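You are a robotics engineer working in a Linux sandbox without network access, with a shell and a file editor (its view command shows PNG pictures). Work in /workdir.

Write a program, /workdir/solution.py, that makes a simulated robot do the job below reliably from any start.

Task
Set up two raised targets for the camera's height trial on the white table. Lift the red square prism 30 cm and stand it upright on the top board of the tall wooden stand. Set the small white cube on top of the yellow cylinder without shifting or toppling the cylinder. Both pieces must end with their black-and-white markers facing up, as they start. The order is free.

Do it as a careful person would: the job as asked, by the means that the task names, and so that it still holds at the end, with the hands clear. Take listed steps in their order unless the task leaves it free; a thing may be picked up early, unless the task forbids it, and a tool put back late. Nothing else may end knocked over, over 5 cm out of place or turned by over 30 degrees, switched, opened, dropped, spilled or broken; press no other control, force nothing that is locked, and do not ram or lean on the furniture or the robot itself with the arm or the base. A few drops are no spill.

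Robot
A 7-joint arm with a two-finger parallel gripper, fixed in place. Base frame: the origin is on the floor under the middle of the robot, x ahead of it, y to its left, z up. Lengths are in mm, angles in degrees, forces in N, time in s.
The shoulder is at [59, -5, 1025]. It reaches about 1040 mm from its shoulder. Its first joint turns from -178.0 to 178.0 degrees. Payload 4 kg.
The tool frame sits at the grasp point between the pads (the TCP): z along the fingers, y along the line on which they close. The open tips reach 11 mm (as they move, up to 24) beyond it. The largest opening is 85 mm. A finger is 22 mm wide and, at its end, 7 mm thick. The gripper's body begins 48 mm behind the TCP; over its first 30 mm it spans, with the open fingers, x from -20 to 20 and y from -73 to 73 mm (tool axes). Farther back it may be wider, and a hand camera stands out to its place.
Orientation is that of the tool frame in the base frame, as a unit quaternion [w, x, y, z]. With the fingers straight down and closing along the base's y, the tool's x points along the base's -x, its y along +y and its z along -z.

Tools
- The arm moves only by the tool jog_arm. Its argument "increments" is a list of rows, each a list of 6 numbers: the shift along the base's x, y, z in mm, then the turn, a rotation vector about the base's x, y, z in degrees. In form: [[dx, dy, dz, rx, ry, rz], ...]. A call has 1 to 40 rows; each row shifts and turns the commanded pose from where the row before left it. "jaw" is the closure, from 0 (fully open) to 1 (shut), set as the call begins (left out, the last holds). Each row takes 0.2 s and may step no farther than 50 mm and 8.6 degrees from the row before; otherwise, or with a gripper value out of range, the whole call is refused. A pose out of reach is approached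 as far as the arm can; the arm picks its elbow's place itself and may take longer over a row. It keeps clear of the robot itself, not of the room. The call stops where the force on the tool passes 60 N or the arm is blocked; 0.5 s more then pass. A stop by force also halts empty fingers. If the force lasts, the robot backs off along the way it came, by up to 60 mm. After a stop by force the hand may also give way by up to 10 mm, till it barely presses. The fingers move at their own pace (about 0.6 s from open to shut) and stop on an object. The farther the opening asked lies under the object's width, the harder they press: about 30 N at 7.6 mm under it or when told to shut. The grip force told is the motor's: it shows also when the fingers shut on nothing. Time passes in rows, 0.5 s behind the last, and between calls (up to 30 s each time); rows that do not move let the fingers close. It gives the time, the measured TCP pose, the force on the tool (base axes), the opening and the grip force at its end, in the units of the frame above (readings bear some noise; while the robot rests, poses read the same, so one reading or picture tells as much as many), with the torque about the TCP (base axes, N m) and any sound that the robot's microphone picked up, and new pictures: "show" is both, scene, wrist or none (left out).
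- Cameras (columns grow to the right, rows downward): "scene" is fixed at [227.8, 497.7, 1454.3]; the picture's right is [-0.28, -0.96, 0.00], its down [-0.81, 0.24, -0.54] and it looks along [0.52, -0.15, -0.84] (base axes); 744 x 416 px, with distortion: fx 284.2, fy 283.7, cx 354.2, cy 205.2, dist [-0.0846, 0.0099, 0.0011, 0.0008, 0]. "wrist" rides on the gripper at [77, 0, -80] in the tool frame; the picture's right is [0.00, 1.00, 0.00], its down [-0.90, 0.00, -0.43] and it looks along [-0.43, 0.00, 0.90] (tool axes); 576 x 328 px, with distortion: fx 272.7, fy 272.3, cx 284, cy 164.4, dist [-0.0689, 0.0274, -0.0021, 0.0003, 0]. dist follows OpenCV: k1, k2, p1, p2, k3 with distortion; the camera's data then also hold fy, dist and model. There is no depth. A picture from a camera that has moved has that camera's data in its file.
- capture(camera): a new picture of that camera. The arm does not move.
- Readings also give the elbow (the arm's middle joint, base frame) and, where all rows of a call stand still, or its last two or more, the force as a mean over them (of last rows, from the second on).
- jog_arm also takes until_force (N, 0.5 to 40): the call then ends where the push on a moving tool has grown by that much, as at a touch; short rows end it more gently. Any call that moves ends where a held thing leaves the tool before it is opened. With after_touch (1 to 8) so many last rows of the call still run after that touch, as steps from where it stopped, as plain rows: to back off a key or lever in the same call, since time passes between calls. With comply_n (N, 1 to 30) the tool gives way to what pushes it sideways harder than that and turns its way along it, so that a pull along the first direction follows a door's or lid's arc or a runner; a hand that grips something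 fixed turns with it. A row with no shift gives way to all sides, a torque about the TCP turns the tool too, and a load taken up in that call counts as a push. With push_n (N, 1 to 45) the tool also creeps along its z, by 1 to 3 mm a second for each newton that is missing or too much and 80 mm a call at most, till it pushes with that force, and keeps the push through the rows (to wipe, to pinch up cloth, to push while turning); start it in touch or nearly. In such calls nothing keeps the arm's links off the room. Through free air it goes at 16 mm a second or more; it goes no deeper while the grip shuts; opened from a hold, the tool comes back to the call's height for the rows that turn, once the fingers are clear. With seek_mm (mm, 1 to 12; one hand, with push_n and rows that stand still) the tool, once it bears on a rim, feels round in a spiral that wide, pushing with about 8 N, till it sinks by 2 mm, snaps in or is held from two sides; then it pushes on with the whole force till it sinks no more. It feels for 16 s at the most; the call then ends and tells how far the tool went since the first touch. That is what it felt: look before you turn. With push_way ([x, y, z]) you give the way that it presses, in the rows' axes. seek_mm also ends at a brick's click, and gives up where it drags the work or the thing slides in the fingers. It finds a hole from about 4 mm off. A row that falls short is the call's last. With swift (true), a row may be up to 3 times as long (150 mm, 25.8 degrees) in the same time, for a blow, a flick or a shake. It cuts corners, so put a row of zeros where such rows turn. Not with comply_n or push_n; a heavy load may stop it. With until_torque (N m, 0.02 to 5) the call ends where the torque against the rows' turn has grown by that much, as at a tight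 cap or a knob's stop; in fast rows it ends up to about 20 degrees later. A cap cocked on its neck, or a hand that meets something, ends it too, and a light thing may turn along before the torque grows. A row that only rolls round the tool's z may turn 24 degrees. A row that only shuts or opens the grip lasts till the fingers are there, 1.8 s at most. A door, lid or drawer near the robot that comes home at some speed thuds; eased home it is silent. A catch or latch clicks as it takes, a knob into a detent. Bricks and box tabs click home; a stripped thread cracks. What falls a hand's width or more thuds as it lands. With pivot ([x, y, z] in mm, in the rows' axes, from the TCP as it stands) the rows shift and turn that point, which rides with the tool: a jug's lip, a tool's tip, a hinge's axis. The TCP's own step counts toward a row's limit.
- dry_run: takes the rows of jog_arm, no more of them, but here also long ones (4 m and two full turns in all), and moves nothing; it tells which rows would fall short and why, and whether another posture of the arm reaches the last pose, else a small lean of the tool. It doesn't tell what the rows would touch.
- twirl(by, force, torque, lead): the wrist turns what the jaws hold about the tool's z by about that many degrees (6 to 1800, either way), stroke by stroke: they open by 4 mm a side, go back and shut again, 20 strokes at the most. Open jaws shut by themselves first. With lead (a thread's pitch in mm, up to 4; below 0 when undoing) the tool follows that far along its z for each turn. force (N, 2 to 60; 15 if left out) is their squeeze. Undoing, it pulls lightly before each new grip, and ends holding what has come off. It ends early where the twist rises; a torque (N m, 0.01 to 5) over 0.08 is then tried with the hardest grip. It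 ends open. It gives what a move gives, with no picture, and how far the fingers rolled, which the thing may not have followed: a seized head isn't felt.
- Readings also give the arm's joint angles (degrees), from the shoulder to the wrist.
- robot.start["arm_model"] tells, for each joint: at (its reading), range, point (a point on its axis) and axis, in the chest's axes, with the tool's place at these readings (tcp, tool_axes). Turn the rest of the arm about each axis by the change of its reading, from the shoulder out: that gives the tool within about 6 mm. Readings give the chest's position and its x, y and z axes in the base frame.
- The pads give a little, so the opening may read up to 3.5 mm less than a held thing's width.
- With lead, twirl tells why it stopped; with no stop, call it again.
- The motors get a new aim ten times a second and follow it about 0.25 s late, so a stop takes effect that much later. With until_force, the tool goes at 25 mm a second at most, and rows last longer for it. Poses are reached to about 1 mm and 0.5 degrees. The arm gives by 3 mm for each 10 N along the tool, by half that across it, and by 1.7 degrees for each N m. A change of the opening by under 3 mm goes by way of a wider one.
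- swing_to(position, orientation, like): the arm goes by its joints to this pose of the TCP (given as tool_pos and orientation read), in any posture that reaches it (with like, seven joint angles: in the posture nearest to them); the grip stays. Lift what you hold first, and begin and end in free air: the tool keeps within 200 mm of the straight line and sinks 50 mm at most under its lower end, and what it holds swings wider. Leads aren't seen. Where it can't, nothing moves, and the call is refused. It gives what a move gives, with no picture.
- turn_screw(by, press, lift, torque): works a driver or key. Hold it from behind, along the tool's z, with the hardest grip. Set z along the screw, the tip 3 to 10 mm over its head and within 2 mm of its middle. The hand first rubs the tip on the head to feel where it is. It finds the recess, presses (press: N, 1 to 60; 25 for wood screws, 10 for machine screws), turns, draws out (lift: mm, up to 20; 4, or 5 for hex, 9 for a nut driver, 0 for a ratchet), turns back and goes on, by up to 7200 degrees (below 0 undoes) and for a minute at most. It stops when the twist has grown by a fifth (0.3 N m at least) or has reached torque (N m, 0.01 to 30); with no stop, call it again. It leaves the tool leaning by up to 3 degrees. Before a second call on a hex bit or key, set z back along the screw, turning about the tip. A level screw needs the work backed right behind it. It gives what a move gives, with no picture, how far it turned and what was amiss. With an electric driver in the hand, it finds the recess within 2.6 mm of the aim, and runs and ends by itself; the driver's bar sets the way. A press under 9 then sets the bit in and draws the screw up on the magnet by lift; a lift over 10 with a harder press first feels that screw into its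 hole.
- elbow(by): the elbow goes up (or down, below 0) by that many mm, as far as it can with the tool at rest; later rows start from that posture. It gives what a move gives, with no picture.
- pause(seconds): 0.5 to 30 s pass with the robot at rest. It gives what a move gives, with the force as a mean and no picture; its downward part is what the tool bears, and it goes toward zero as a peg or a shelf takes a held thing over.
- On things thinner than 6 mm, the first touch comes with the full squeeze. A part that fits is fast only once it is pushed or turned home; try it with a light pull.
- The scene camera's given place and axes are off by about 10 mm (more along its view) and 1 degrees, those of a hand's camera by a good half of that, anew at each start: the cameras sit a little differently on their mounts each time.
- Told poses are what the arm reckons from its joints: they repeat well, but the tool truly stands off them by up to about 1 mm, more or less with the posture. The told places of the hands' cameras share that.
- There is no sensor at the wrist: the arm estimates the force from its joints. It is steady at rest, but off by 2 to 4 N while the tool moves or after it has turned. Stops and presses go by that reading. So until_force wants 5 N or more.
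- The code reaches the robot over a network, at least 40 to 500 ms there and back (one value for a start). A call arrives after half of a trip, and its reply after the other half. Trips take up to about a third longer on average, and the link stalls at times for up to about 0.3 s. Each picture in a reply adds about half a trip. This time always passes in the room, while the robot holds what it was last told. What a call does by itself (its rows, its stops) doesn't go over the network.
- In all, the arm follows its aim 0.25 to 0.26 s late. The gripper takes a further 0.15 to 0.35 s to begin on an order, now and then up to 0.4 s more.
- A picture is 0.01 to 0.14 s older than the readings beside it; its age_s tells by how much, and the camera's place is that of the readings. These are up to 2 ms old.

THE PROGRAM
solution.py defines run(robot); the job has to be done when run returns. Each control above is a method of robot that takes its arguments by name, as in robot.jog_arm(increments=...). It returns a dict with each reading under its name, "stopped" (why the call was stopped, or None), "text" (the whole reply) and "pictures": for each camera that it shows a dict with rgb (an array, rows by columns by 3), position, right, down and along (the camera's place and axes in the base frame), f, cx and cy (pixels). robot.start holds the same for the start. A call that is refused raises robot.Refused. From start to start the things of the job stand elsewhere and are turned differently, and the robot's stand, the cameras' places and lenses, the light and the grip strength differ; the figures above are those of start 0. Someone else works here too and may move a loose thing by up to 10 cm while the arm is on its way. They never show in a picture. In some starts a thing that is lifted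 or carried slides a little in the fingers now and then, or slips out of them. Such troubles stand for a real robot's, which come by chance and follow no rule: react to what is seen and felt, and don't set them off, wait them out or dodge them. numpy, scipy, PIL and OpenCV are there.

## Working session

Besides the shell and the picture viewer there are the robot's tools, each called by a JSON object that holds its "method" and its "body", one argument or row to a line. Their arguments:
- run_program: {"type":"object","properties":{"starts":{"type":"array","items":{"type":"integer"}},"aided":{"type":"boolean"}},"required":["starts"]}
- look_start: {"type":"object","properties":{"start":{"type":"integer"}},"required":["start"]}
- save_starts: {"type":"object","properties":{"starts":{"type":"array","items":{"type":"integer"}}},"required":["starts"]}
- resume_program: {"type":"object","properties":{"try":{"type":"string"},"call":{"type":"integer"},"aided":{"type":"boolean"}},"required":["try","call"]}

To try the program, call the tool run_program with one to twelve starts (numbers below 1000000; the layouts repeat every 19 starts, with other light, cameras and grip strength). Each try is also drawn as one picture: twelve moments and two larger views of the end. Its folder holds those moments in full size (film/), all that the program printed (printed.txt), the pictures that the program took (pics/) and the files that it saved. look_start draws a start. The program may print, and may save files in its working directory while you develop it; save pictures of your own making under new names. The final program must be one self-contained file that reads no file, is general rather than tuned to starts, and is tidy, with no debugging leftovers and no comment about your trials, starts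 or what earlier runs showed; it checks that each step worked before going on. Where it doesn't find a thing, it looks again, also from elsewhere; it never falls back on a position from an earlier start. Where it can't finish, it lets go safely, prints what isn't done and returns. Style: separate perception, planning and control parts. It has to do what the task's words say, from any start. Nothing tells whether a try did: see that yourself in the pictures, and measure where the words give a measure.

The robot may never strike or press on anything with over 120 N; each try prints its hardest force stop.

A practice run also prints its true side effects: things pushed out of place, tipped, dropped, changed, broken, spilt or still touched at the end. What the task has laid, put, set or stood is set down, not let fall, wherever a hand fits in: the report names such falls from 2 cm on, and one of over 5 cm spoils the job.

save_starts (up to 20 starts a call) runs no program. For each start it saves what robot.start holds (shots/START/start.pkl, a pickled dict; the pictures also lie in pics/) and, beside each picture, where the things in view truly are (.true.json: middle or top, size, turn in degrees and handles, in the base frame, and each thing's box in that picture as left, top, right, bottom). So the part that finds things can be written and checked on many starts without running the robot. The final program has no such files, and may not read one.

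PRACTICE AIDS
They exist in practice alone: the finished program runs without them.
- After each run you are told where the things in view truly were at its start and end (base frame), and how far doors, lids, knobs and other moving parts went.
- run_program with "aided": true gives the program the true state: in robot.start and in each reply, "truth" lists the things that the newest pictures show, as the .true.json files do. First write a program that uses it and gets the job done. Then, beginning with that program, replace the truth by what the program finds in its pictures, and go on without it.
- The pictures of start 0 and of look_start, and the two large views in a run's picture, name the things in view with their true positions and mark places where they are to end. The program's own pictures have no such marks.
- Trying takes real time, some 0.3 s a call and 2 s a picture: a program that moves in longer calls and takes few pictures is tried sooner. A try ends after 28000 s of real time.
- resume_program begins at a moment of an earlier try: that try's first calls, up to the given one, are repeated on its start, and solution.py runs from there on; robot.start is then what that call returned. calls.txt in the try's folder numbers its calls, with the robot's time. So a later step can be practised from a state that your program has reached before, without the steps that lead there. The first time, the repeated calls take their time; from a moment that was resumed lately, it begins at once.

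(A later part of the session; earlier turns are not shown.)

View /tmp/a.png

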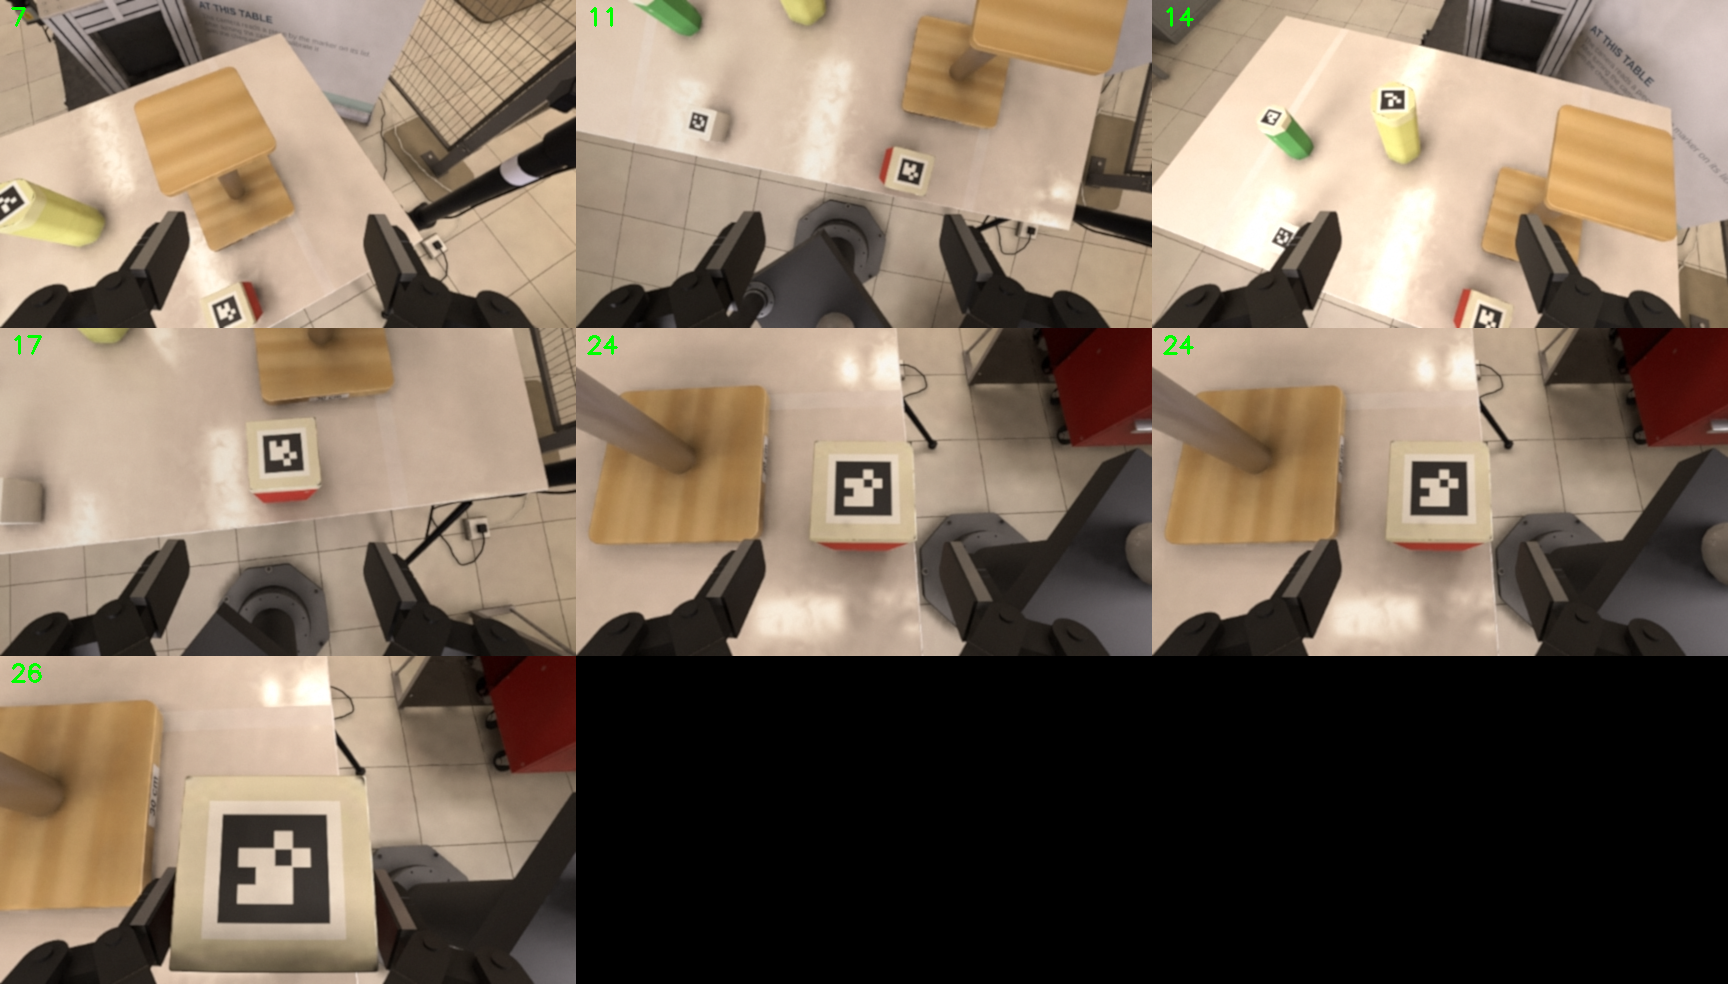

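```bash
cd /workdir && cat build.sh && cat ed.py && wc -l src/*.py && cat src/a_head.py src/b_markers.py
```

```text
#!/bin/bash
cd /workdir; cat src/[a-g]_*.py > core.py
if [ "$1" = final ]; then cp core.py solution.py; else cat core.py src/z_dev.py $1 > solution.py; fi
python3 -m py_compile solution.py && wc -l core.py
def sub(path, old, new, cnt=1):
    path='src/'+path; s=open(path).read(); assert s.count(old)>=1, (path, old[:60]); open(path,'w').write(s.replace(old,new,cnt))
def between(path, a, b, new):
    path='src/'+path; s=open(path).read(); i=s.index(a); j=len(s) if b is None else s.index(b,i); open(path,'w').write(s[:i]+new+s[j:])
  129 src/a_head.py
  217 src/b_markers.py
  150 src/c_outline.py
  189 src/d_world.py
  475 src/e_plan.py
  127 src/f_control.py
  355 src/g_job.py
   48 src/z_dev.py
 1690 total
"""Stand the red prism on the wooden stand and set the white cube on the yellow cylinder.

Perception  finds the pieces by their markers (by their outline if they have fallen over) and
            the stand by its colour, and calibrates the hand camera from the same pictures.
Planning    picks tilted grasps, set-down poses and routes that are in reach and clear.
Control     moves the arm, grips, and sets down by touch.
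Job         repeats look - plan - pick - place - check till both pieces are seen in place.

Lengths are in mm and angles in degrees; poses are 4 x 4 matrices in the base frame.
"""
import itertools
from dataclasses import dataclass
from functools import cached_property, lru_cache

import cv2
import numpy as np
from scipy.optimize import least_squares
from scipy.spatial import Delaunay
from scipy.spatial.transform import Rotation


# ======================================================================================
# The things of the job, and geometry
# ======================================================================================

@dataclass(frozen=True)
class Piece:
    """A test piece. Its frame sits at its middle, with z through the marker."""
    name: str
    width: float
    height: float
    marker_side: float
    marker_code: str
    is_round: bool = False

    @property
    def half(self):
        return np.array([self.width, self.width, self.height]) / 2


PRISM = Piece("red prism", 64, 160, 34.85, "1010 1110 1101 0010")
CUBE = Piece("white cube", 60, 60, 32.55, "1010 0001 1001 0110")
CYLINDER = Piece("yellow cylinder", 88, 192, 44.15, "1100 0010 0101 0100", is_round=True)
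GREEN = Piece("green prism", 66, 140, 33.25, "1111 1011 0110 0011", is_round=True)
PIECES = (PRISM, CUBE, CYLINDER, GREEN)
PRISM_LID = 18.0

# The stand's frame sits at the middle of its top face; its parts are (middle z, half size).
STAND_HEIGHT = 300.0
STAND_BOARD = (-8.0, (75.0, 75.0, 8.0))
STAND_POST = (-150.0, (18.0, 18.0, 134.0))
STAND_BASE = (-291.0, (100.0, 100.0, 9.0))

UP = np.array([0.0, 0.0, 1.0])
SQUARE = np.array([[-1.0, 1.0], [1.0, 1.0], [1.0, -1.0], [-1.0, -1.0]])


class Setback(Exception):
    """A step did not work out; the job looks again and plans anew."""


class NoWay(Setback):
    """A piece can't be dealt with as things stand; the other one goes first."""


def frame(rotation=np.eye(3), position=np.zeros(3)):
    """One pose, or a stack of them."""
    pose = np.zeros(np.broadcast_shapes(np.shape(rotation)[:-2], np.shape(position)[:-1]) + (4, 4))
    pose[..., :3, :3], pose[..., :3, 3], pose[..., 3, 3] = rotation, position, 1.0
    return pose


def turn(axis, angle):
    return Rotation.from_rotvec(np.multiply.outer(angle, np.eye(3)["xyz".index(axis)]), degrees=True).as_matrix()


def upright(position, yaw):
    return frame(turn("z", yaw), position)


def shifted(pose, offset):
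    return frame(pose[..., :3, :3], pose[..., :3, 3] + offset)


def apply(pose, points):
    """Points carried by one pose, or by each of a stack of poses."""
    return points @ np.swapaxes(pose[..., :3, :3], -1, -2) + pose[..., None, :3, 3]


def unit(vectors):
    return vectors / (np.linalg.norm(vectors, axis=-1, keepdims=True) + 1e-9)


def bearing(vector):
    return np.degrees(np.arctan2(vector[..., 1], vector[..., 0]))


def direction(heading):
    return turn("z", heading)[..., 0]


def wrap(angle):
    return (angle + 180.0) % 360.0 - 180.0


def tilt(pose):
    return np.degrees(np.arccos(np.clip(pose[2, 2], -1, 1)))


def distance(a, b):
    return np.linalg.norm(a[:3, 3] - b[:3, 3])


def squared_up(pose):
    """The nearest orientation that has one face level."""
    axis = np.argmax(np.abs(pose[2, :3]))
    normal = pose[:3, axis] * np.sign(pose[2, axis])
    return frame(Rotation.align_vectors([UP], [normal])[0].as_matrix() @ pose[:3, :3], pose[:3, 3])


def reach_down(piece, pose):
    """How far the piece's lowest point lies under its middle."""
    return np.abs(pose[..., 2, :3]) @ piece.half


def angle_between(a, b):
    return np.degrees(Rotation.from_matrix(a[:3, :3] @ b[:3, :3].T).magnitude())


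# ======================================================================================
# Perception
# ======================================================================================

DENT = 0.1  # share by which a knock may leave a card piece narrower
WHITE_BLEED = 0.4  # pixels by which blur lets a marker's white rim eat into its black square


class View:
    """A picture with the lens distortion taken out, enlarged, and with its camera's place."""

    ZOOM = 2.0

    def __init__(self, picture):
        rgb = np.asarray(picture["rgb"])
        lens = np.array([[picture["f"], 0, picture["cx"]],
                         [0, picture.get("fy", picture["f"]), picture["cy"]], [0, 0, 1.0]])
        self.size = (int(rgb.shape[1] * self.ZOOM * 1.08), int(rgb.shape[0] * self.ZOOM * 1.08))
        self.f = picture["f"] * self.ZOOM
        self.centre = np.array([picture["cx"], picture["cy"]]) * self.ZOOM * 1.08
        self.lens = np.array([[self.f, 0, self.centre[0]], [0, self.f, self.centre[1]], [0, 0, 1.0]])
        dist = np.array(picture.get("dist", np.zeros(5)), float)
        u, v = cv2.initUndistortRectifyMap(lens, dist, None, self.lens, self.size, cv2.CV_32FC1)
        self.rgb = cv2.remap(rgb, u, v, cv2.INTER_CUBIC, borderMode=cv2.BORDER_REPLICATE)
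        self.grey = cv2.cvtColor(self.rgb, cv2.COLOR_RGB2GRAY)
        self.valid = (u >= 0) & (v >= 0) & (u <= rgb.shape[1] - 1) & (v <= rgb.shape[0] - 1)
        axes = np.column_stack([picture["right"], picture["down"], picture["along"]])
        self.told = frame(Rotation.from_matrix(axes).as_matrix(), picture["position"])
        self.pose = self.told

    def project(self, points):
        local = (points - self.pose[:3, 3]) @ self.pose[:3, :3]
        return local[..., :2] / np.maximum(local[..., 2:], 1.0) * self.f + self.centre

    def rays(self, pixels):
        """Viewing directions in the camera's own frame."""
        flat = (np.asarray(pixels, float) - self.centre) / self.f
        return np.column_stack([flat, np.ones(len(flat))])

    def on_plane(self, pixels, z):
        rays = self.rays(pixels) @ self.pose[:3, :3].T
        return self.pose[:3, 3] + rays * ((z - self.pose[2, 3]) / np.minimum(rays[:, 2:], -1e-3))

    def shows(self, points, margin=0.0):
        """Whether the points lie in the picture, that many of the camera's pixels from its rim."""
        pixels = np.clip(self.project(points), 0, np.array(self.size) - 1).astype(int)
        return self.inset[pixels[..., 1], pixels[..., 0]] > margin * self.ZOOM

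    @cached_property
    def inset(self):
        return cv2.distanceTransform(np.pad(np.uint8(self.valid[1:-1, 1:-1]), 1), cv2.DIST_L2, 3)

    @cached_property
    def layers(self):
        """Colour masks and the log of the brightness, all not-a-number outside the picture."""
        log = np.log(cv2.GaussianBlur(self.rgb, (0, 0), 1.2).astype(np.float32) + 3)
        warm, yellow = log[..., 0] - log[..., 1], log[..., 1] - log[..., 2]
        bright = self.grey >= np.percentile(self.grey, 70)
        white = bright & (np.abs(warm) < 0.2) & (np.abs(yellow) < 0.22)
        white = white if white.any() else bright
        warm, yellow = warm - np.median(warm[white]), yellow - np.median(yellow[white])
        light = log.mean(2) - np.median(log.mean(2)[white])
        layers = {"wood": (yellow > 0.17) & (warm > 0.22 * yellow) & (warm < 0.85 * yellow) & (light > -1.5),
                  "red": (warm > 0.45) & (yellow < 0.6 * warm) & (light > -2.2),
                  "cream": (yellow > 0.05) & (yellow < 0.24) & (warm < 0.03) & (light > -0.5),
                  "white": (np.abs(yellow) < 0.11) & (np.abs(warm) < 0.11) & (light > -0.3),
                  "light": light}
        return {name: np.where(self.valid, cv2.GaussianBlur(np.float32(layer), (0, 0), 1.2), np.nan)
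                for name, layer in layers.items()}


def sample(image, pixels):
    """Bilinear reading of an image at pixels of shape (rows, columns, 2)."""
    pixels = pixels.astype(np.float32)
    return cv2.remap(image, pixels[..., 0], pixels[..., 1], cv2.INTER_LINEAR, borderMode=cv2.BORDER_REPLICATE)


def dark_quads(grey):
    """Clockwise corners of the dark four-sided patches of a picture."""
    quads = []
    for window in (21, 61, 201):
        dark = cv2.adaptiveThreshold(grey, 1, cv2.ADAPTIVE_THRESH_MEAN_C, cv2.THRESH_BINARY_INV, window, 12)
        for contour in cv2.findContours(dark, cv2.RETR_LIST, cv2.CHAIN_APPROX_SIMPLE)[0]:
            area = cv2.contourArea(contour)
            if not 200 < area < 0.3 * grey.size:
                continue
            hull = cv2.convexHull(contour)
            quad = cv2.approxPolyDP(hull, 0.05 * cv2.arcLength(hull, True), True)
            if len(quad) == 4 and area > 0.7 * cv2.contourArea(hull):
                quad = quad[:, 0].astype(np.float32)
                quads.append(quad if cv2.contourArea(quad, True) > 0 else quad[::-1].copy())
    return quads


def on_marker(corners, cells):
    """Pixels of points given in marker cells, where the black square spans 0 to 6."""
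    homography = cv2.getPerspectiveTransform(np.float32([[0, 0], [6, 0], [6, 6], [0, 6]]), np.float32(corners))
    return cv2.perspectiveTransform(cells.astype(np.float32), homography)


def sharpen_corners(grey, corners):
    """Corners as the crossings of lines fitted to the black square's outer edges."""
    along, across = np.linspace(0.8, 5.2, 14), np.linspace(-0.55, 0.55, 23)
    strip = np.stack(np.meshgrid(along, across, indexing="ij"), -1)
    lines = []
    for side in range(4):
        pixels = on_marker(np.roll(corners, -side, 0), strip)
        fall = np.maximum(-np.diff(sample(grey, pixels), axis=1), 0) ** 2 + 1e-6
        edge = ((pixels[:, 1:] + pixels[:, :-1]) / 2 * fall[..., None]).sum(1) / fall.sum(1)[:, None]
        outward = pixels[:, 0] - pixels[:, -1]
        edge += outward / (np.linalg.norm(outward, axis=1, keepdims=True) + 1e-6) * WHITE_BLEED
        dx, dy, x, y = cv2.fitLine(np.float32(edge), cv2.DIST_HUBER, 0.3, 0.01, 0.01).ravel()
        lines.append(np.cross([x, y, 1.0], [x + dx, y + dy, 1.0]))
    crossings = np.cross(np.roll(lines, 1, 0), lines)
    return crossings[:, :2] / np.where(np.abs(crossings[:, 2:]) < 1e-6, 1e-6, crossings[:, 2:])


def read_marker(grey, corners):
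    """(likeness, piece, corners in the marker's own order) of the best fitting code."""
    centres = np.arange(6) + 0.5
    cells = sample(grey, on_marker(corners, np.stack(np.meshgrid(centres, centres), -1)))
    cells = (cells - cells.mean()) / (cells.std() + 1.0)
    readings = []
    for piece in PIECES:
        code = np.pad([[float(bit) for bit in row] for row in piece.marker_code.split()], 1)
        code = (code - code.mean()) / code.std()
        for quarter in range(4):
            readings.append(((np.rot90(cells, quarter) * code).mean(), piece, np.roll(corners, -quarter, 0)))
    return max(readings, key=lambda reading: reading[0])


def find_markers(view):
    """The corner pixels of each piece's marker that is wholly in the picture."""
    grey = view.grey.astype(np.float32)
    best = {}
    for corners in dark_quads(view.grey):
        if read_marker(grey, corners)[0] < 0.5:
            continue
        for _ in range(3):
            corners = sharpen_corners(grey, corners)
        inside = (corners > 3).all() and (corners < np.array(view.size) - 4).all()
        if not inside or not view.valid[corners[:, 1].astype(int), corners[:, 0].astype(int)].all():
            continue
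        likeness, piece, corners = read_marker(grey, corners)
        if likeness > best.get(piece, (0.86,))[0]:
            best[piece] = likeness, corners
    return {piece: corners for piece, (_, corners) in best.items()}


@dataclass
class Sighting:
    """One marker in one picture."""
    piece: Piece
    rays: np.ndarray
    told: np.ndarray
    pixels: float

    def as_level(self, mount, z=None, dent=0.0):
        """(middle, yaw, misfit in pixels) if the marker is level, at height z or as its size tells.

        With a dent, one side of the marker may be short by that share.
        """
        camera = self.told @ mount
        rays = self.rays @ camera[:3, :3].T
        flat = (rays[:, 0] + 1j * rays[:, 1]) / np.maximum(-rays[:, 2], 1e-3)
        model = (SQUARE[:, 0] + 1j * SQUARE[:, 1]) * self.piece.marker_side / 2
        scale = np.vdot(model, flat) / np.vdot(model, model)
        oblong = np.clip((np.vdot(model.conj(), flat) / np.vdot(model, flat)).real, -dent / 2, dent / 2)
        misfit = np.abs(flat - flat.mean() - scale * (model + oblong * model.conj())).mean() / abs(scale)
        drop = 1 / (abs(scale) * (1 + abs(oblong))) if z is None else camera[2, 3] - z
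        middle = camera[:3, 3] + drop * np.array([flat.mean().real, flat.mean().imag, -1.0])
        return middle, np.degrees(np.angle(scale)), misfit * self.pixels / self.piece.marker_side

    def is_level(self, mount, dent=0.0):
        return self.as_level(mount, dent=dent)[2] < 0.5 + 0.012 * self.pixels

    def free_poses(self, mount):
        """The two poses of the piece that the marker's outline allows, the better first."""
        model = np.column_stack([SQUARE * self.piece.marker_side / 2, np.zeros(4)])
        flat = np.ascontiguousarray(self.rays[:, :2])
        solutions = []
        for spin, place in zip(*cv2.solvePnPGeneric(model, flat, np.eye(3), None, flags=cv2.SOLVEPNP_IPPE)[1:3]):
            spin, place = cv2.solvePnPRefineLM(model, flat, np.eye(3), None, spin, place)
            error = np.linalg.norm(cv2.projectPoints(model, spin, place, np.eye(3), None)[0][:, 0] - flat)
            marker = self.told @ mount @ frame(cv2.Rodrigues(spin)[0], place.ravel())
            solutions.append((error, marker @ frame(position=-UP * self.piece.height / 2)))
        return [pose for _, pose in sorted(solutions, key=lambda solution: solution[0])]

    def in_grip(self, mount, tool):
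        """The held piece's pose in the tool frame. The pads align it, and squeeze the card a little."""
        camera = np.linalg.inv(self.told @ mount) @ tool
        free = np.linalg.inv(tool) @ self.free_poses(mount)[0]
        across = np.arange(2) == np.argmax(np.abs(free[1, :2]))
        side = free[:3, :2] @ across
        aligned = Rotation.align_vectors([[0, np.sign(side[1]), 0]], [side])[0].as_matrix() @ free[:3, :3]

        def marker(x):
            return frame(turn("y", x[3]) @ aligned, x[:3])

        def misfit(x):
            corners = SQUARE * self.piece.marker_side / 2 * np.where(across, x[4], 1.0)
            seen = apply(camera @ marker(x), np.column_stack([corners, np.zeros(4)]))
            return np.append((seen[:, :2] / seen[:, 2:] - self.rays[:, :2]) * 1000, (x[4] - 0.985) * 60)

        guess = [*(free[:3, 3] + free[:3, 2] * self.piece.height / 2), 0, 0.985]
        best = least_squares(misfit, guess, x_scale=[1, 1, 1, 1, 0.01]).x
        return marker(best) @ frame(position=-UP * self.piece.height / 2)


def sight_markers(view):
    sightings = {}
    for piece, corners in find_markers(view).items():
        pixels = np.sqrt(cv2.contourArea(np.float32(corners))) / view.ZOOM
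        sightings[piece] = Sighting(piece, view.rays(corners), view.told, pixels)
    return sightings
```

```bash
cd /workdir && cat src/c_outline.py src/d_world.py
```

```text
def box_edges():
    """Per edge of a unit box: its axis, and the normals of the two faces that meet there."""
    edges = []
    for axis, first, second in itertools.product(range(3), (-1, 1), (-1, 1)):
        axes = np.roll(np.eye(3), -axis, 0)
        edges.append((axes[0], first * axes[1], second * axes[2]))
    return [np.array(part) for part in zip(*edges)]


EDGE_AXIS, EDGE_FACE_A, EDGE_FACE_B = box_edges()


def read_layer(view, layer, pixels):
    values = sample(view.layers[layer], pixels.reshape(len(pixels), -1, 2)).reshape(pixels.shape[:-1])
    return np.where(((pixels >= 0) & (pixels < view.size)).all(-1), values, np.nan)


def edge_steps(view, layer, poses, half, reach):
    """Per box pose and edge: the layer's steps across the edge, its length, and which faces show."""
    half = np.asarray(half)
    spots = ((EDGE_FACE_A + EDGE_FACE_B)[:, None] + np.linspace(-0.75, 0.75, 5)[:, None] * EDGE_AXIS[:, None]) * half
    pixels = view.project(apply(poses, spots.reshape(-1, 3))).reshape(len(poses), 12, 5, 2)
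    eye = np.einsum("nji,nj->ni", poses[:, :3, :3], view.pose[:3, 3] - poses[:, :3, 3])
    run = pixels[:, :, -1] - pixels[:, :, 0]
    length = np.linalg.norm(run, axis=-1) + 1e-6
    normal = run[..., ::-1] * [1, -1] / length[..., None]
    normal *= np.sign(((pixels[:, :, 2] - view.project(poses[:, :3, 3])[:, None]) * normal).sum(-1))[..., None]
    offset = (normal * (view.f * reach / np.linalg.norm(eye, axis=1))[:, None, None])[:, :, None]
    steps = np.nan_to_num(read_layer(view, layer, pixels - offset) - read_layer(view, layer, pixels + offset))
    showing = [eye @ face.T > np.abs(face) @ half for face in (EDGE_FACE_A, EDGE_FACE_B)]
    return steps, length, showing


def outline_fit(view, layer, poses, half, reach, capped=False):
    """How well boxes' outlines follow a colour's border, 0 to 1. A capped top has another colour."""
    steps, length, (a, b) = edge_steps(view, layer, poses, half, reach)
    if capped:
        a, b = a & (EDGE_FACE_A[:, 2] < 1), b & (EDGE_FACE_B[:, 2] < 1)
    weight = (a ^ b) * length + 1e-9
    return (steps.mean(2) * weight).sum(1) / weight.sum(1)


def stand_fit(view, poses, reach):
    board, base = (outline_fit(view, "wood", shifted(poses, UP * z), half, reach)
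                   for z, half in (STAND_BOARD, STAND_BASE))
    return 0.65 * board + 0.35 * base


def prism_fit(view, poses, reach):
    body = poses @ frame(position=-UP * PRISM_LID / 2)
    fit = outline_fit(view, "red", body, PRISM.half - UP * PRISM_LID / 2, reach, capped=True)
    rim = np.array([[x, y, (PRISM.height - PRISM_LID) / 2] for x, y in ((1, 0), (-1, 0), (0, 1), (0, -1))], float)
    rim[:, :2] *= PRISM.width / 2
    cream = np.nan_to_num(read_layer(view, "cream", view.project(apply(poses, rim))))
    return fit * (0.9 + 0.1 * cream.max(1))


def cube_fit(view, poses, reach):
    steps, length, (a, b) = edge_steps(view, "light", poses, CUBE.half, reach)
    contrast = np.abs(np.tanh(steps / 0.07).mean(2))
    weight = (a | b) * length + 1e-9
    top = np.column_stack([np.vstack([SQUARE, [0, 0]]) * 18, np.full(5, CUBE.height / 2)])
    white = np.nan_to_num(read_layer(view, "white", view.project(apply(poses, top)))).mean(1)
    return (contrast * weight).sum(1) / weight.sum(1) * white


def best_pose(fit, views, seeds, reach, freedom, penalty=lambda poses: 0.0, tracks=5):
    """Search from the best seeds for the pose that fits all views; freedom spans shifts and turns."""
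    def score(poses, width):
        chunks = np.array_split(poses, len(poses) // 4000 + 1)
        total = np.concatenate([sum(fit(view, chunk, width) for view in views) for chunk in chunks])
        return total - penalty(poses) * np.maximum(total, 0)

    ranked, starts = seeds[np.argsort(-score(seeds, reach))[:400]], []
    for seed in ranked:
        if len(starts) < tracks and all(distance(seed, s) > 25 or angle_between(seed, s) > 30 for s in starts):
            starts.append(seed)
    random, results = np.random.default_rng(0), []
    for pose in starts:
        for spread in np.geomspace(1.0, 0.06, 12):
            steps = random.normal(size=(120, 6)) * freedom * spread
            steps[0] = 0
            poses = frame(Rotation.from_rotvec(steps[:, 3:], degrees=True).as_matrix() @ pose[:3, :3],
                          pose[:3, 3] + steps[:, :3])
            scores = score(poses, max(2.0, reach * spread))
            pose = poses[np.argmax(scores)]
        results.append((scores.max(), pose))
    pose = max(results, key=lambda result: result[0])[1]
    return pose, sorted((fit(view, pose[None], 4.0)[0] for view in views), reverse=True)


def colour_spots(views, layer, z, spacing):
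    """Grid points at height z that lie on the colour in some view."""
    spots = [np.empty((0, 3))]
    for view in views:
        rows, columns = np.nonzero(view.layers[layer][::6, ::6] > 0.95)
        spots.append(view.on_plane(np.column_stack([columns, rows]) * 6.0, z))
    grid = np.unique(np.round(np.vstack(spots)[:, :2] / spacing), axis=0) * spacing
    grid = grid[np.linalg.norm(grid, axis=1) < 1150]
    return np.column_stack([grid, np.full(len(grid), z)])


def spread_poses(spots, rotations):
    return frame(np.array(rotations)[None], spots[:, None]).reshape(-1, 4, 4)


def grid_around(centre, radius, spacing):
    steps = np.arange(-radius, radius + 1e-6, spacing)
    offsets = np.array([(x, y, 0.0) for x in steps for y in steps if np.hypot(x, y) <= radius])
    return centre + offsets


def fit_stand(views, table, near=None):
    """The stand's pose, or None."""
    spots = colour_spots(views, "wood", table + STAND_HEIGHT, 20)
    if near is not None:
        spots = spots[np.linalg.norm(spots - near, axis=1) < 200]
    if not len(spots):
        return None
    seeds = spread_poses(spots, [turn("z", yaw) for yaw in range(0, 90, 15)])
    pose, fits = best_pose(stand_fit, views, seeds, 14.0, np.array([9, 9, 0, 0, 0, 7]), tracks=3)
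    return pose if fits[0] > 0.3 else None


def fit_fallen_prism(views, table):
    """The pose of the prism where it lies, leans or stands on its lid, or None."""
    lying = spread_poses(colour_spots(views, "red", table + PRISM.width / 2, 16),
                         [turn("z", yaw) @ turn("y", 90) for yaw in range(0, 360, 15)])
    on_lid = spread_poses(colour_spots(views, "red", table + PRISM.height / 2, 16),
                          [turn("z", yaw) @ turn("y", 180) for yaw in range(0, 90, 15)])
    if not len(lying):
        return None

    def unrest(poses):
        hover = poses[:, 2, 3] - reach_down(PRISM, poses) - table
        return 0.003 * np.abs(hover) + 0.1 * np.sort(np.abs(poses[:, 2, :3]))[:, :2].sum(1)

    pose, fits = best_pose(prism_fit, views, np.vstack([lying, on_lid]), 12.0, np.array([8, 8, 5, 5, 5, 7]), unrest)
    return pose if fits[0] > 0.45 else None


def fit_blank_cube(views, spots):
    """The pose of the cube by its edges alone, with any face up, or None."""
    if not len(spots):
        return None
    seeds = spread_poses(spots, [turn("z", yaw) for yaw in range(0, 90, 15)])
    pose, fits = best_pose(cube_fit, views, seeds, 7.0, np.array([4, 4, 0, 0, 0, 6]), tracks=8)
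    return pose if np.mean(fits[:2]) > 0.5 else None


class World:
    """What is known of the table top, and the hand camera's offset from its told place."""

    def __init__(self):
        self.mount = np.eye(4)
        self.table = None
        self.stand = None
        self.poses = {}
        self.tracks = []
        self.open_tracks = {}
        self.table_points = []
        self.marker_sides = []

    def observe(self, view, held=None):
        """Take in a picture of the hand camera; returns its sightings."""
        sightings = sight_markers(view)
        resting = [s for s in sightings.values() if s.piece is not held]
        level = [s for s in resting if s.is_level(self.mount)]
        if self.table is None and level:
            self.table = np.median([s.as_level(self.mount)[0][2] - s.piece.height for s in level])
        for sighting in level:
            self.extend_track(sighting)
        self.calibrate()
        view.pose = view.told @ self.mount
        for sighting in resting if self.table is not None else ():
            self.poses[sighting.piece] = self.pose_from(sighting)
        return sightings

    def extend_track(self, sighting):
        """A track is the sightings of one piece while it stands unmoved on the table."""
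        piece = sighting.piece
        middle, _, misfit = sighting.as_level(self.mount)
        if abs(middle[2] - piece.height - self.table) > 25 or misfit > 0.35 + 0.002 * sighting.pixels:
            return
        top = self.table + piece.height
        middle, yaw, _ = sighting.as_level(self.mount, top)
        track = self.open_tracks.get(piece)
        if track:
            last, last_yaw, _ = track[-1].as_level(self.mount, top)
            settled = sum(map(len, self.tracks)) > 12
            if np.linalg.norm(middle - last) < (6 if settled else 18) and abs(wrap(yaw - last_yaw)) < 3:
                track.append(sighting)
                return
        self.open_tracks[piece] = [sighting]
        self.tracks.append(self.open_tracks[piece])
        self.table_points.append(middle[:2])

    def calibrate(self):
        """Fit the camera's offset and the table's height so that each track agrees with itself."""
        if not self.tracks:
            return

        def mount(x):
            return frame(Rotation.from_rotvec(x[3:6], degrees=True).as_matrix(), x[:3])

        def misfit(x):
            offset, errors = mount(x), [x[:3] / 5.0, x[3:6] / 0.6]
            for track in self.tracks:
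                top = x[6] + track[0].piece.height
                span = np.array([s.told[2, 3] - top for s in track])
                middles = np.array([s.as_level(offset, top)[0][:2] for s in track])
                noise = 0.6 + 0.001 * span[:, None]
                errors.append(((middles - np.average(middles, 0, noise[:, 0] ** -2)) / noise).ravel())
                heights = np.array([s.as_level(offset)[0][2] for s in track])
                errors.append((heights - top) / (1.0 + span * [0.3 / s.pixels for s in track]))
            return np.concatenate(errors)

        spin = Rotation.from_matrix(self.mount[:3, :3]).as_rotvec(degrees=True)
        x = least_squares(misfit, [*self.mount[:3, 3], *spin, self.table], loss="soft_l1", f_scale=1.5,
                          x_scale=[1, 1, 1, 0.1, 0.1, 0.1, 1], ftol=1e-4, max_nfev=10).x
        self.mount, self.table = mount(x), x[6]

    def pose_from(self, sighting):
        """A piece's pose, put exactly on the surface that it is seen to stand on."""
        piece = sighting.piece
        tops = self.table + piece.height + np.array([0.0, CYLINDER.height, STAND_HEIGHT])
        for dent in (0.0, DENT):
            z = sighting.as_level(self.mount, dent=dent)[0][2]
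            top = tops[np.argmin(np.abs(tops - z))]
            tolerance = 5 + (sighting.told[2, 3] - top) * 0.7 / sighting.pixels
            if sighting.is_level(self.mount, dent) and abs(top - z) < tolerance:
                break
        else:
            if not sighting.is_level(self.mount):
                return sighting.free_poses(self.mount)[0]
            top = None
        middle, yaw, _ = sighting.as_level(self.mount, top)
        return upright(middle - UP * piece.height / 2, yaw)

    def corrected(self, views):
        for view in views:
            view.pose = view.told @ self.mount
        return views

    def find_stand(self, views, near=None):
        stand = None if self.table is None else fit_stand(self.corrected(views), self.table, near)
        if stand is not None:
            self.stand = stand
            self.table_points.extend(apply(stand, np.column_stack([SQUARE * 80, np.zeros(4)]))[:, :2])
        return stand is not None

    def find_fallen(self, piece, views, near, radius):
        """Find a piece that shows no marker on top."""
        views = self.corrected(views)
        if piece is PRISM:
            pose = fit_fallen_prism(views, self.table)
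            if pose is not None and angle_between(pose, squared_up(pose)) < 3:
                pose = squared_up(pose)
        else:
            spots = grid_around(np.array([near[0], near[1], self.table + CUBE.height / 2]), radius, 8)
            spots = spots[sum(view.shows(spots) for view in views) >= 2]
            pose = fit_blank_cube(views, spots[self.room_at(spots, CUBE) > 22])
            pose = pose if pose is None else self.with_marker_side(pose, views)
        if pose is not None:
            self.poses[piece] = pose
        return pose is not None

    def with_marker_side(self, pose, views):
        """Turn the cube's frame to the face that has, or most likely has, the marker."""
        sides = [*pose[:3, :3].T[:2], *-pose[:3, :3].T[:2], -UP]
        for view in views:
            sighting = sight_markers(view).get(CUBE)
            for seen in sighting.free_poses(self.mount) if sighting else ():
                side = max(sides, key=lambda s: s @ seen[:3, 2])
                if side @ seen[:3, 2] > 0.9:
                    self.marker_sides = [side]
                    return self.facing(pose, side)

        def seen_blank(side):
            face = pose[:3, 3] + side * CUBE.width / 2
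            sights = [view.pose[:3, 3] - face for view in views if view.shows(face, 30)]
            return sum(side @ sight > 0.45 * np.linalg.norm(sight) for sight in sights) >= 2

        remembered = [s for s in sides if any(s @ old > 0.8 for old in self.marker_sides)]
        self.marker_sides = [s for s in remembered if not seen_blank(s)] or [s for s in sides if not seen_blank(s)]
        return self.facing(pose, self.marker_sides[0])

    @staticmethod
    def facing(pose, normal):
        x = pose[:3, 0] if abs(pose[:3, 0] @ normal) < 0.5 else pose[:3, 1]
        return frame(np.column_stack([x, np.cross(normal, x), normal]), pose[:3, 3])

    def moved(self, piece, pose=None):
        """Note that the hand has put a piece at a new pose or, without one, has lost it."""
        self.open_tracks.pop(piece, None)
        old = self.poses.pop(piece, None)
        if pose is not None:
            self.poses[piece] = pose
        if piece is CUBE:
            known = pose is not None and old is not None
            self.marker_sides = [pose[:3, :3] @ old[:3, :3].T @ s for s in self.marker_sides] if known else []

    def target(self, piece):
        """The middle of the surface that a piece is to stand on."""
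        if piece is PRISM:
            return self.stand[:3, 3]
        return self.poses[CYLINDER][:3, 3] + UP * CYLINDER.height / 2

    def in_place(self, piece):
        pose = self.poses.get(piece)
        if pose is None or tilt(pose) > 6:
            return False
        off = pose[:3, 3] - UP * piece.height / 2 - self.target(piece)
        return abs(off[2]) < 12 and np.hypot(off[0], off[1]) < (30 if piece is PRISM else 15)

    def solids(self, without=None):
        """Everything on the table as (pose, half size, is round)."""
        solids = [(pose, piece.half, piece.is_round) for piece, pose in self.poses.items() if piece is not without]
        if self.stand is not None:
            solids += [(shifted(self.stand, UP * z), np.array(half), part is STAND_POST)
                       for part in (STAND_BOARD, STAND_POST, STAND_BASE) for z, half in [part]]
        return solids

    def room_at(self, points, without=None):
        """The distance from each point to the nearest thing."""
        return np.min([np.full(points.shape[:-1], 1e3)]
                      + [distance_to(solid, points) for solid in self.solids(without)], axis=0)


def distance_to(solid, points):
    """Signed distance from points to a box or a cylinder."""
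    pose, half, is_round = solid
    local = np.abs(pose[:3, :3].T @ (points.reshape(-1, 3) - pose[:3, 3]).T)
    if is_round:
        local, half = np.array([np.sqrt(local[0] ** 2 + local[1] ** 2), local[2]]), half[1:]
    beyond = local - half[:, None]
    return (np.sqrt((np.maximum(beyond, 0) ** 2).sum(0)) + np.minimum(beyond.max(0), 0)).reshape(points.shape[:-1])
```

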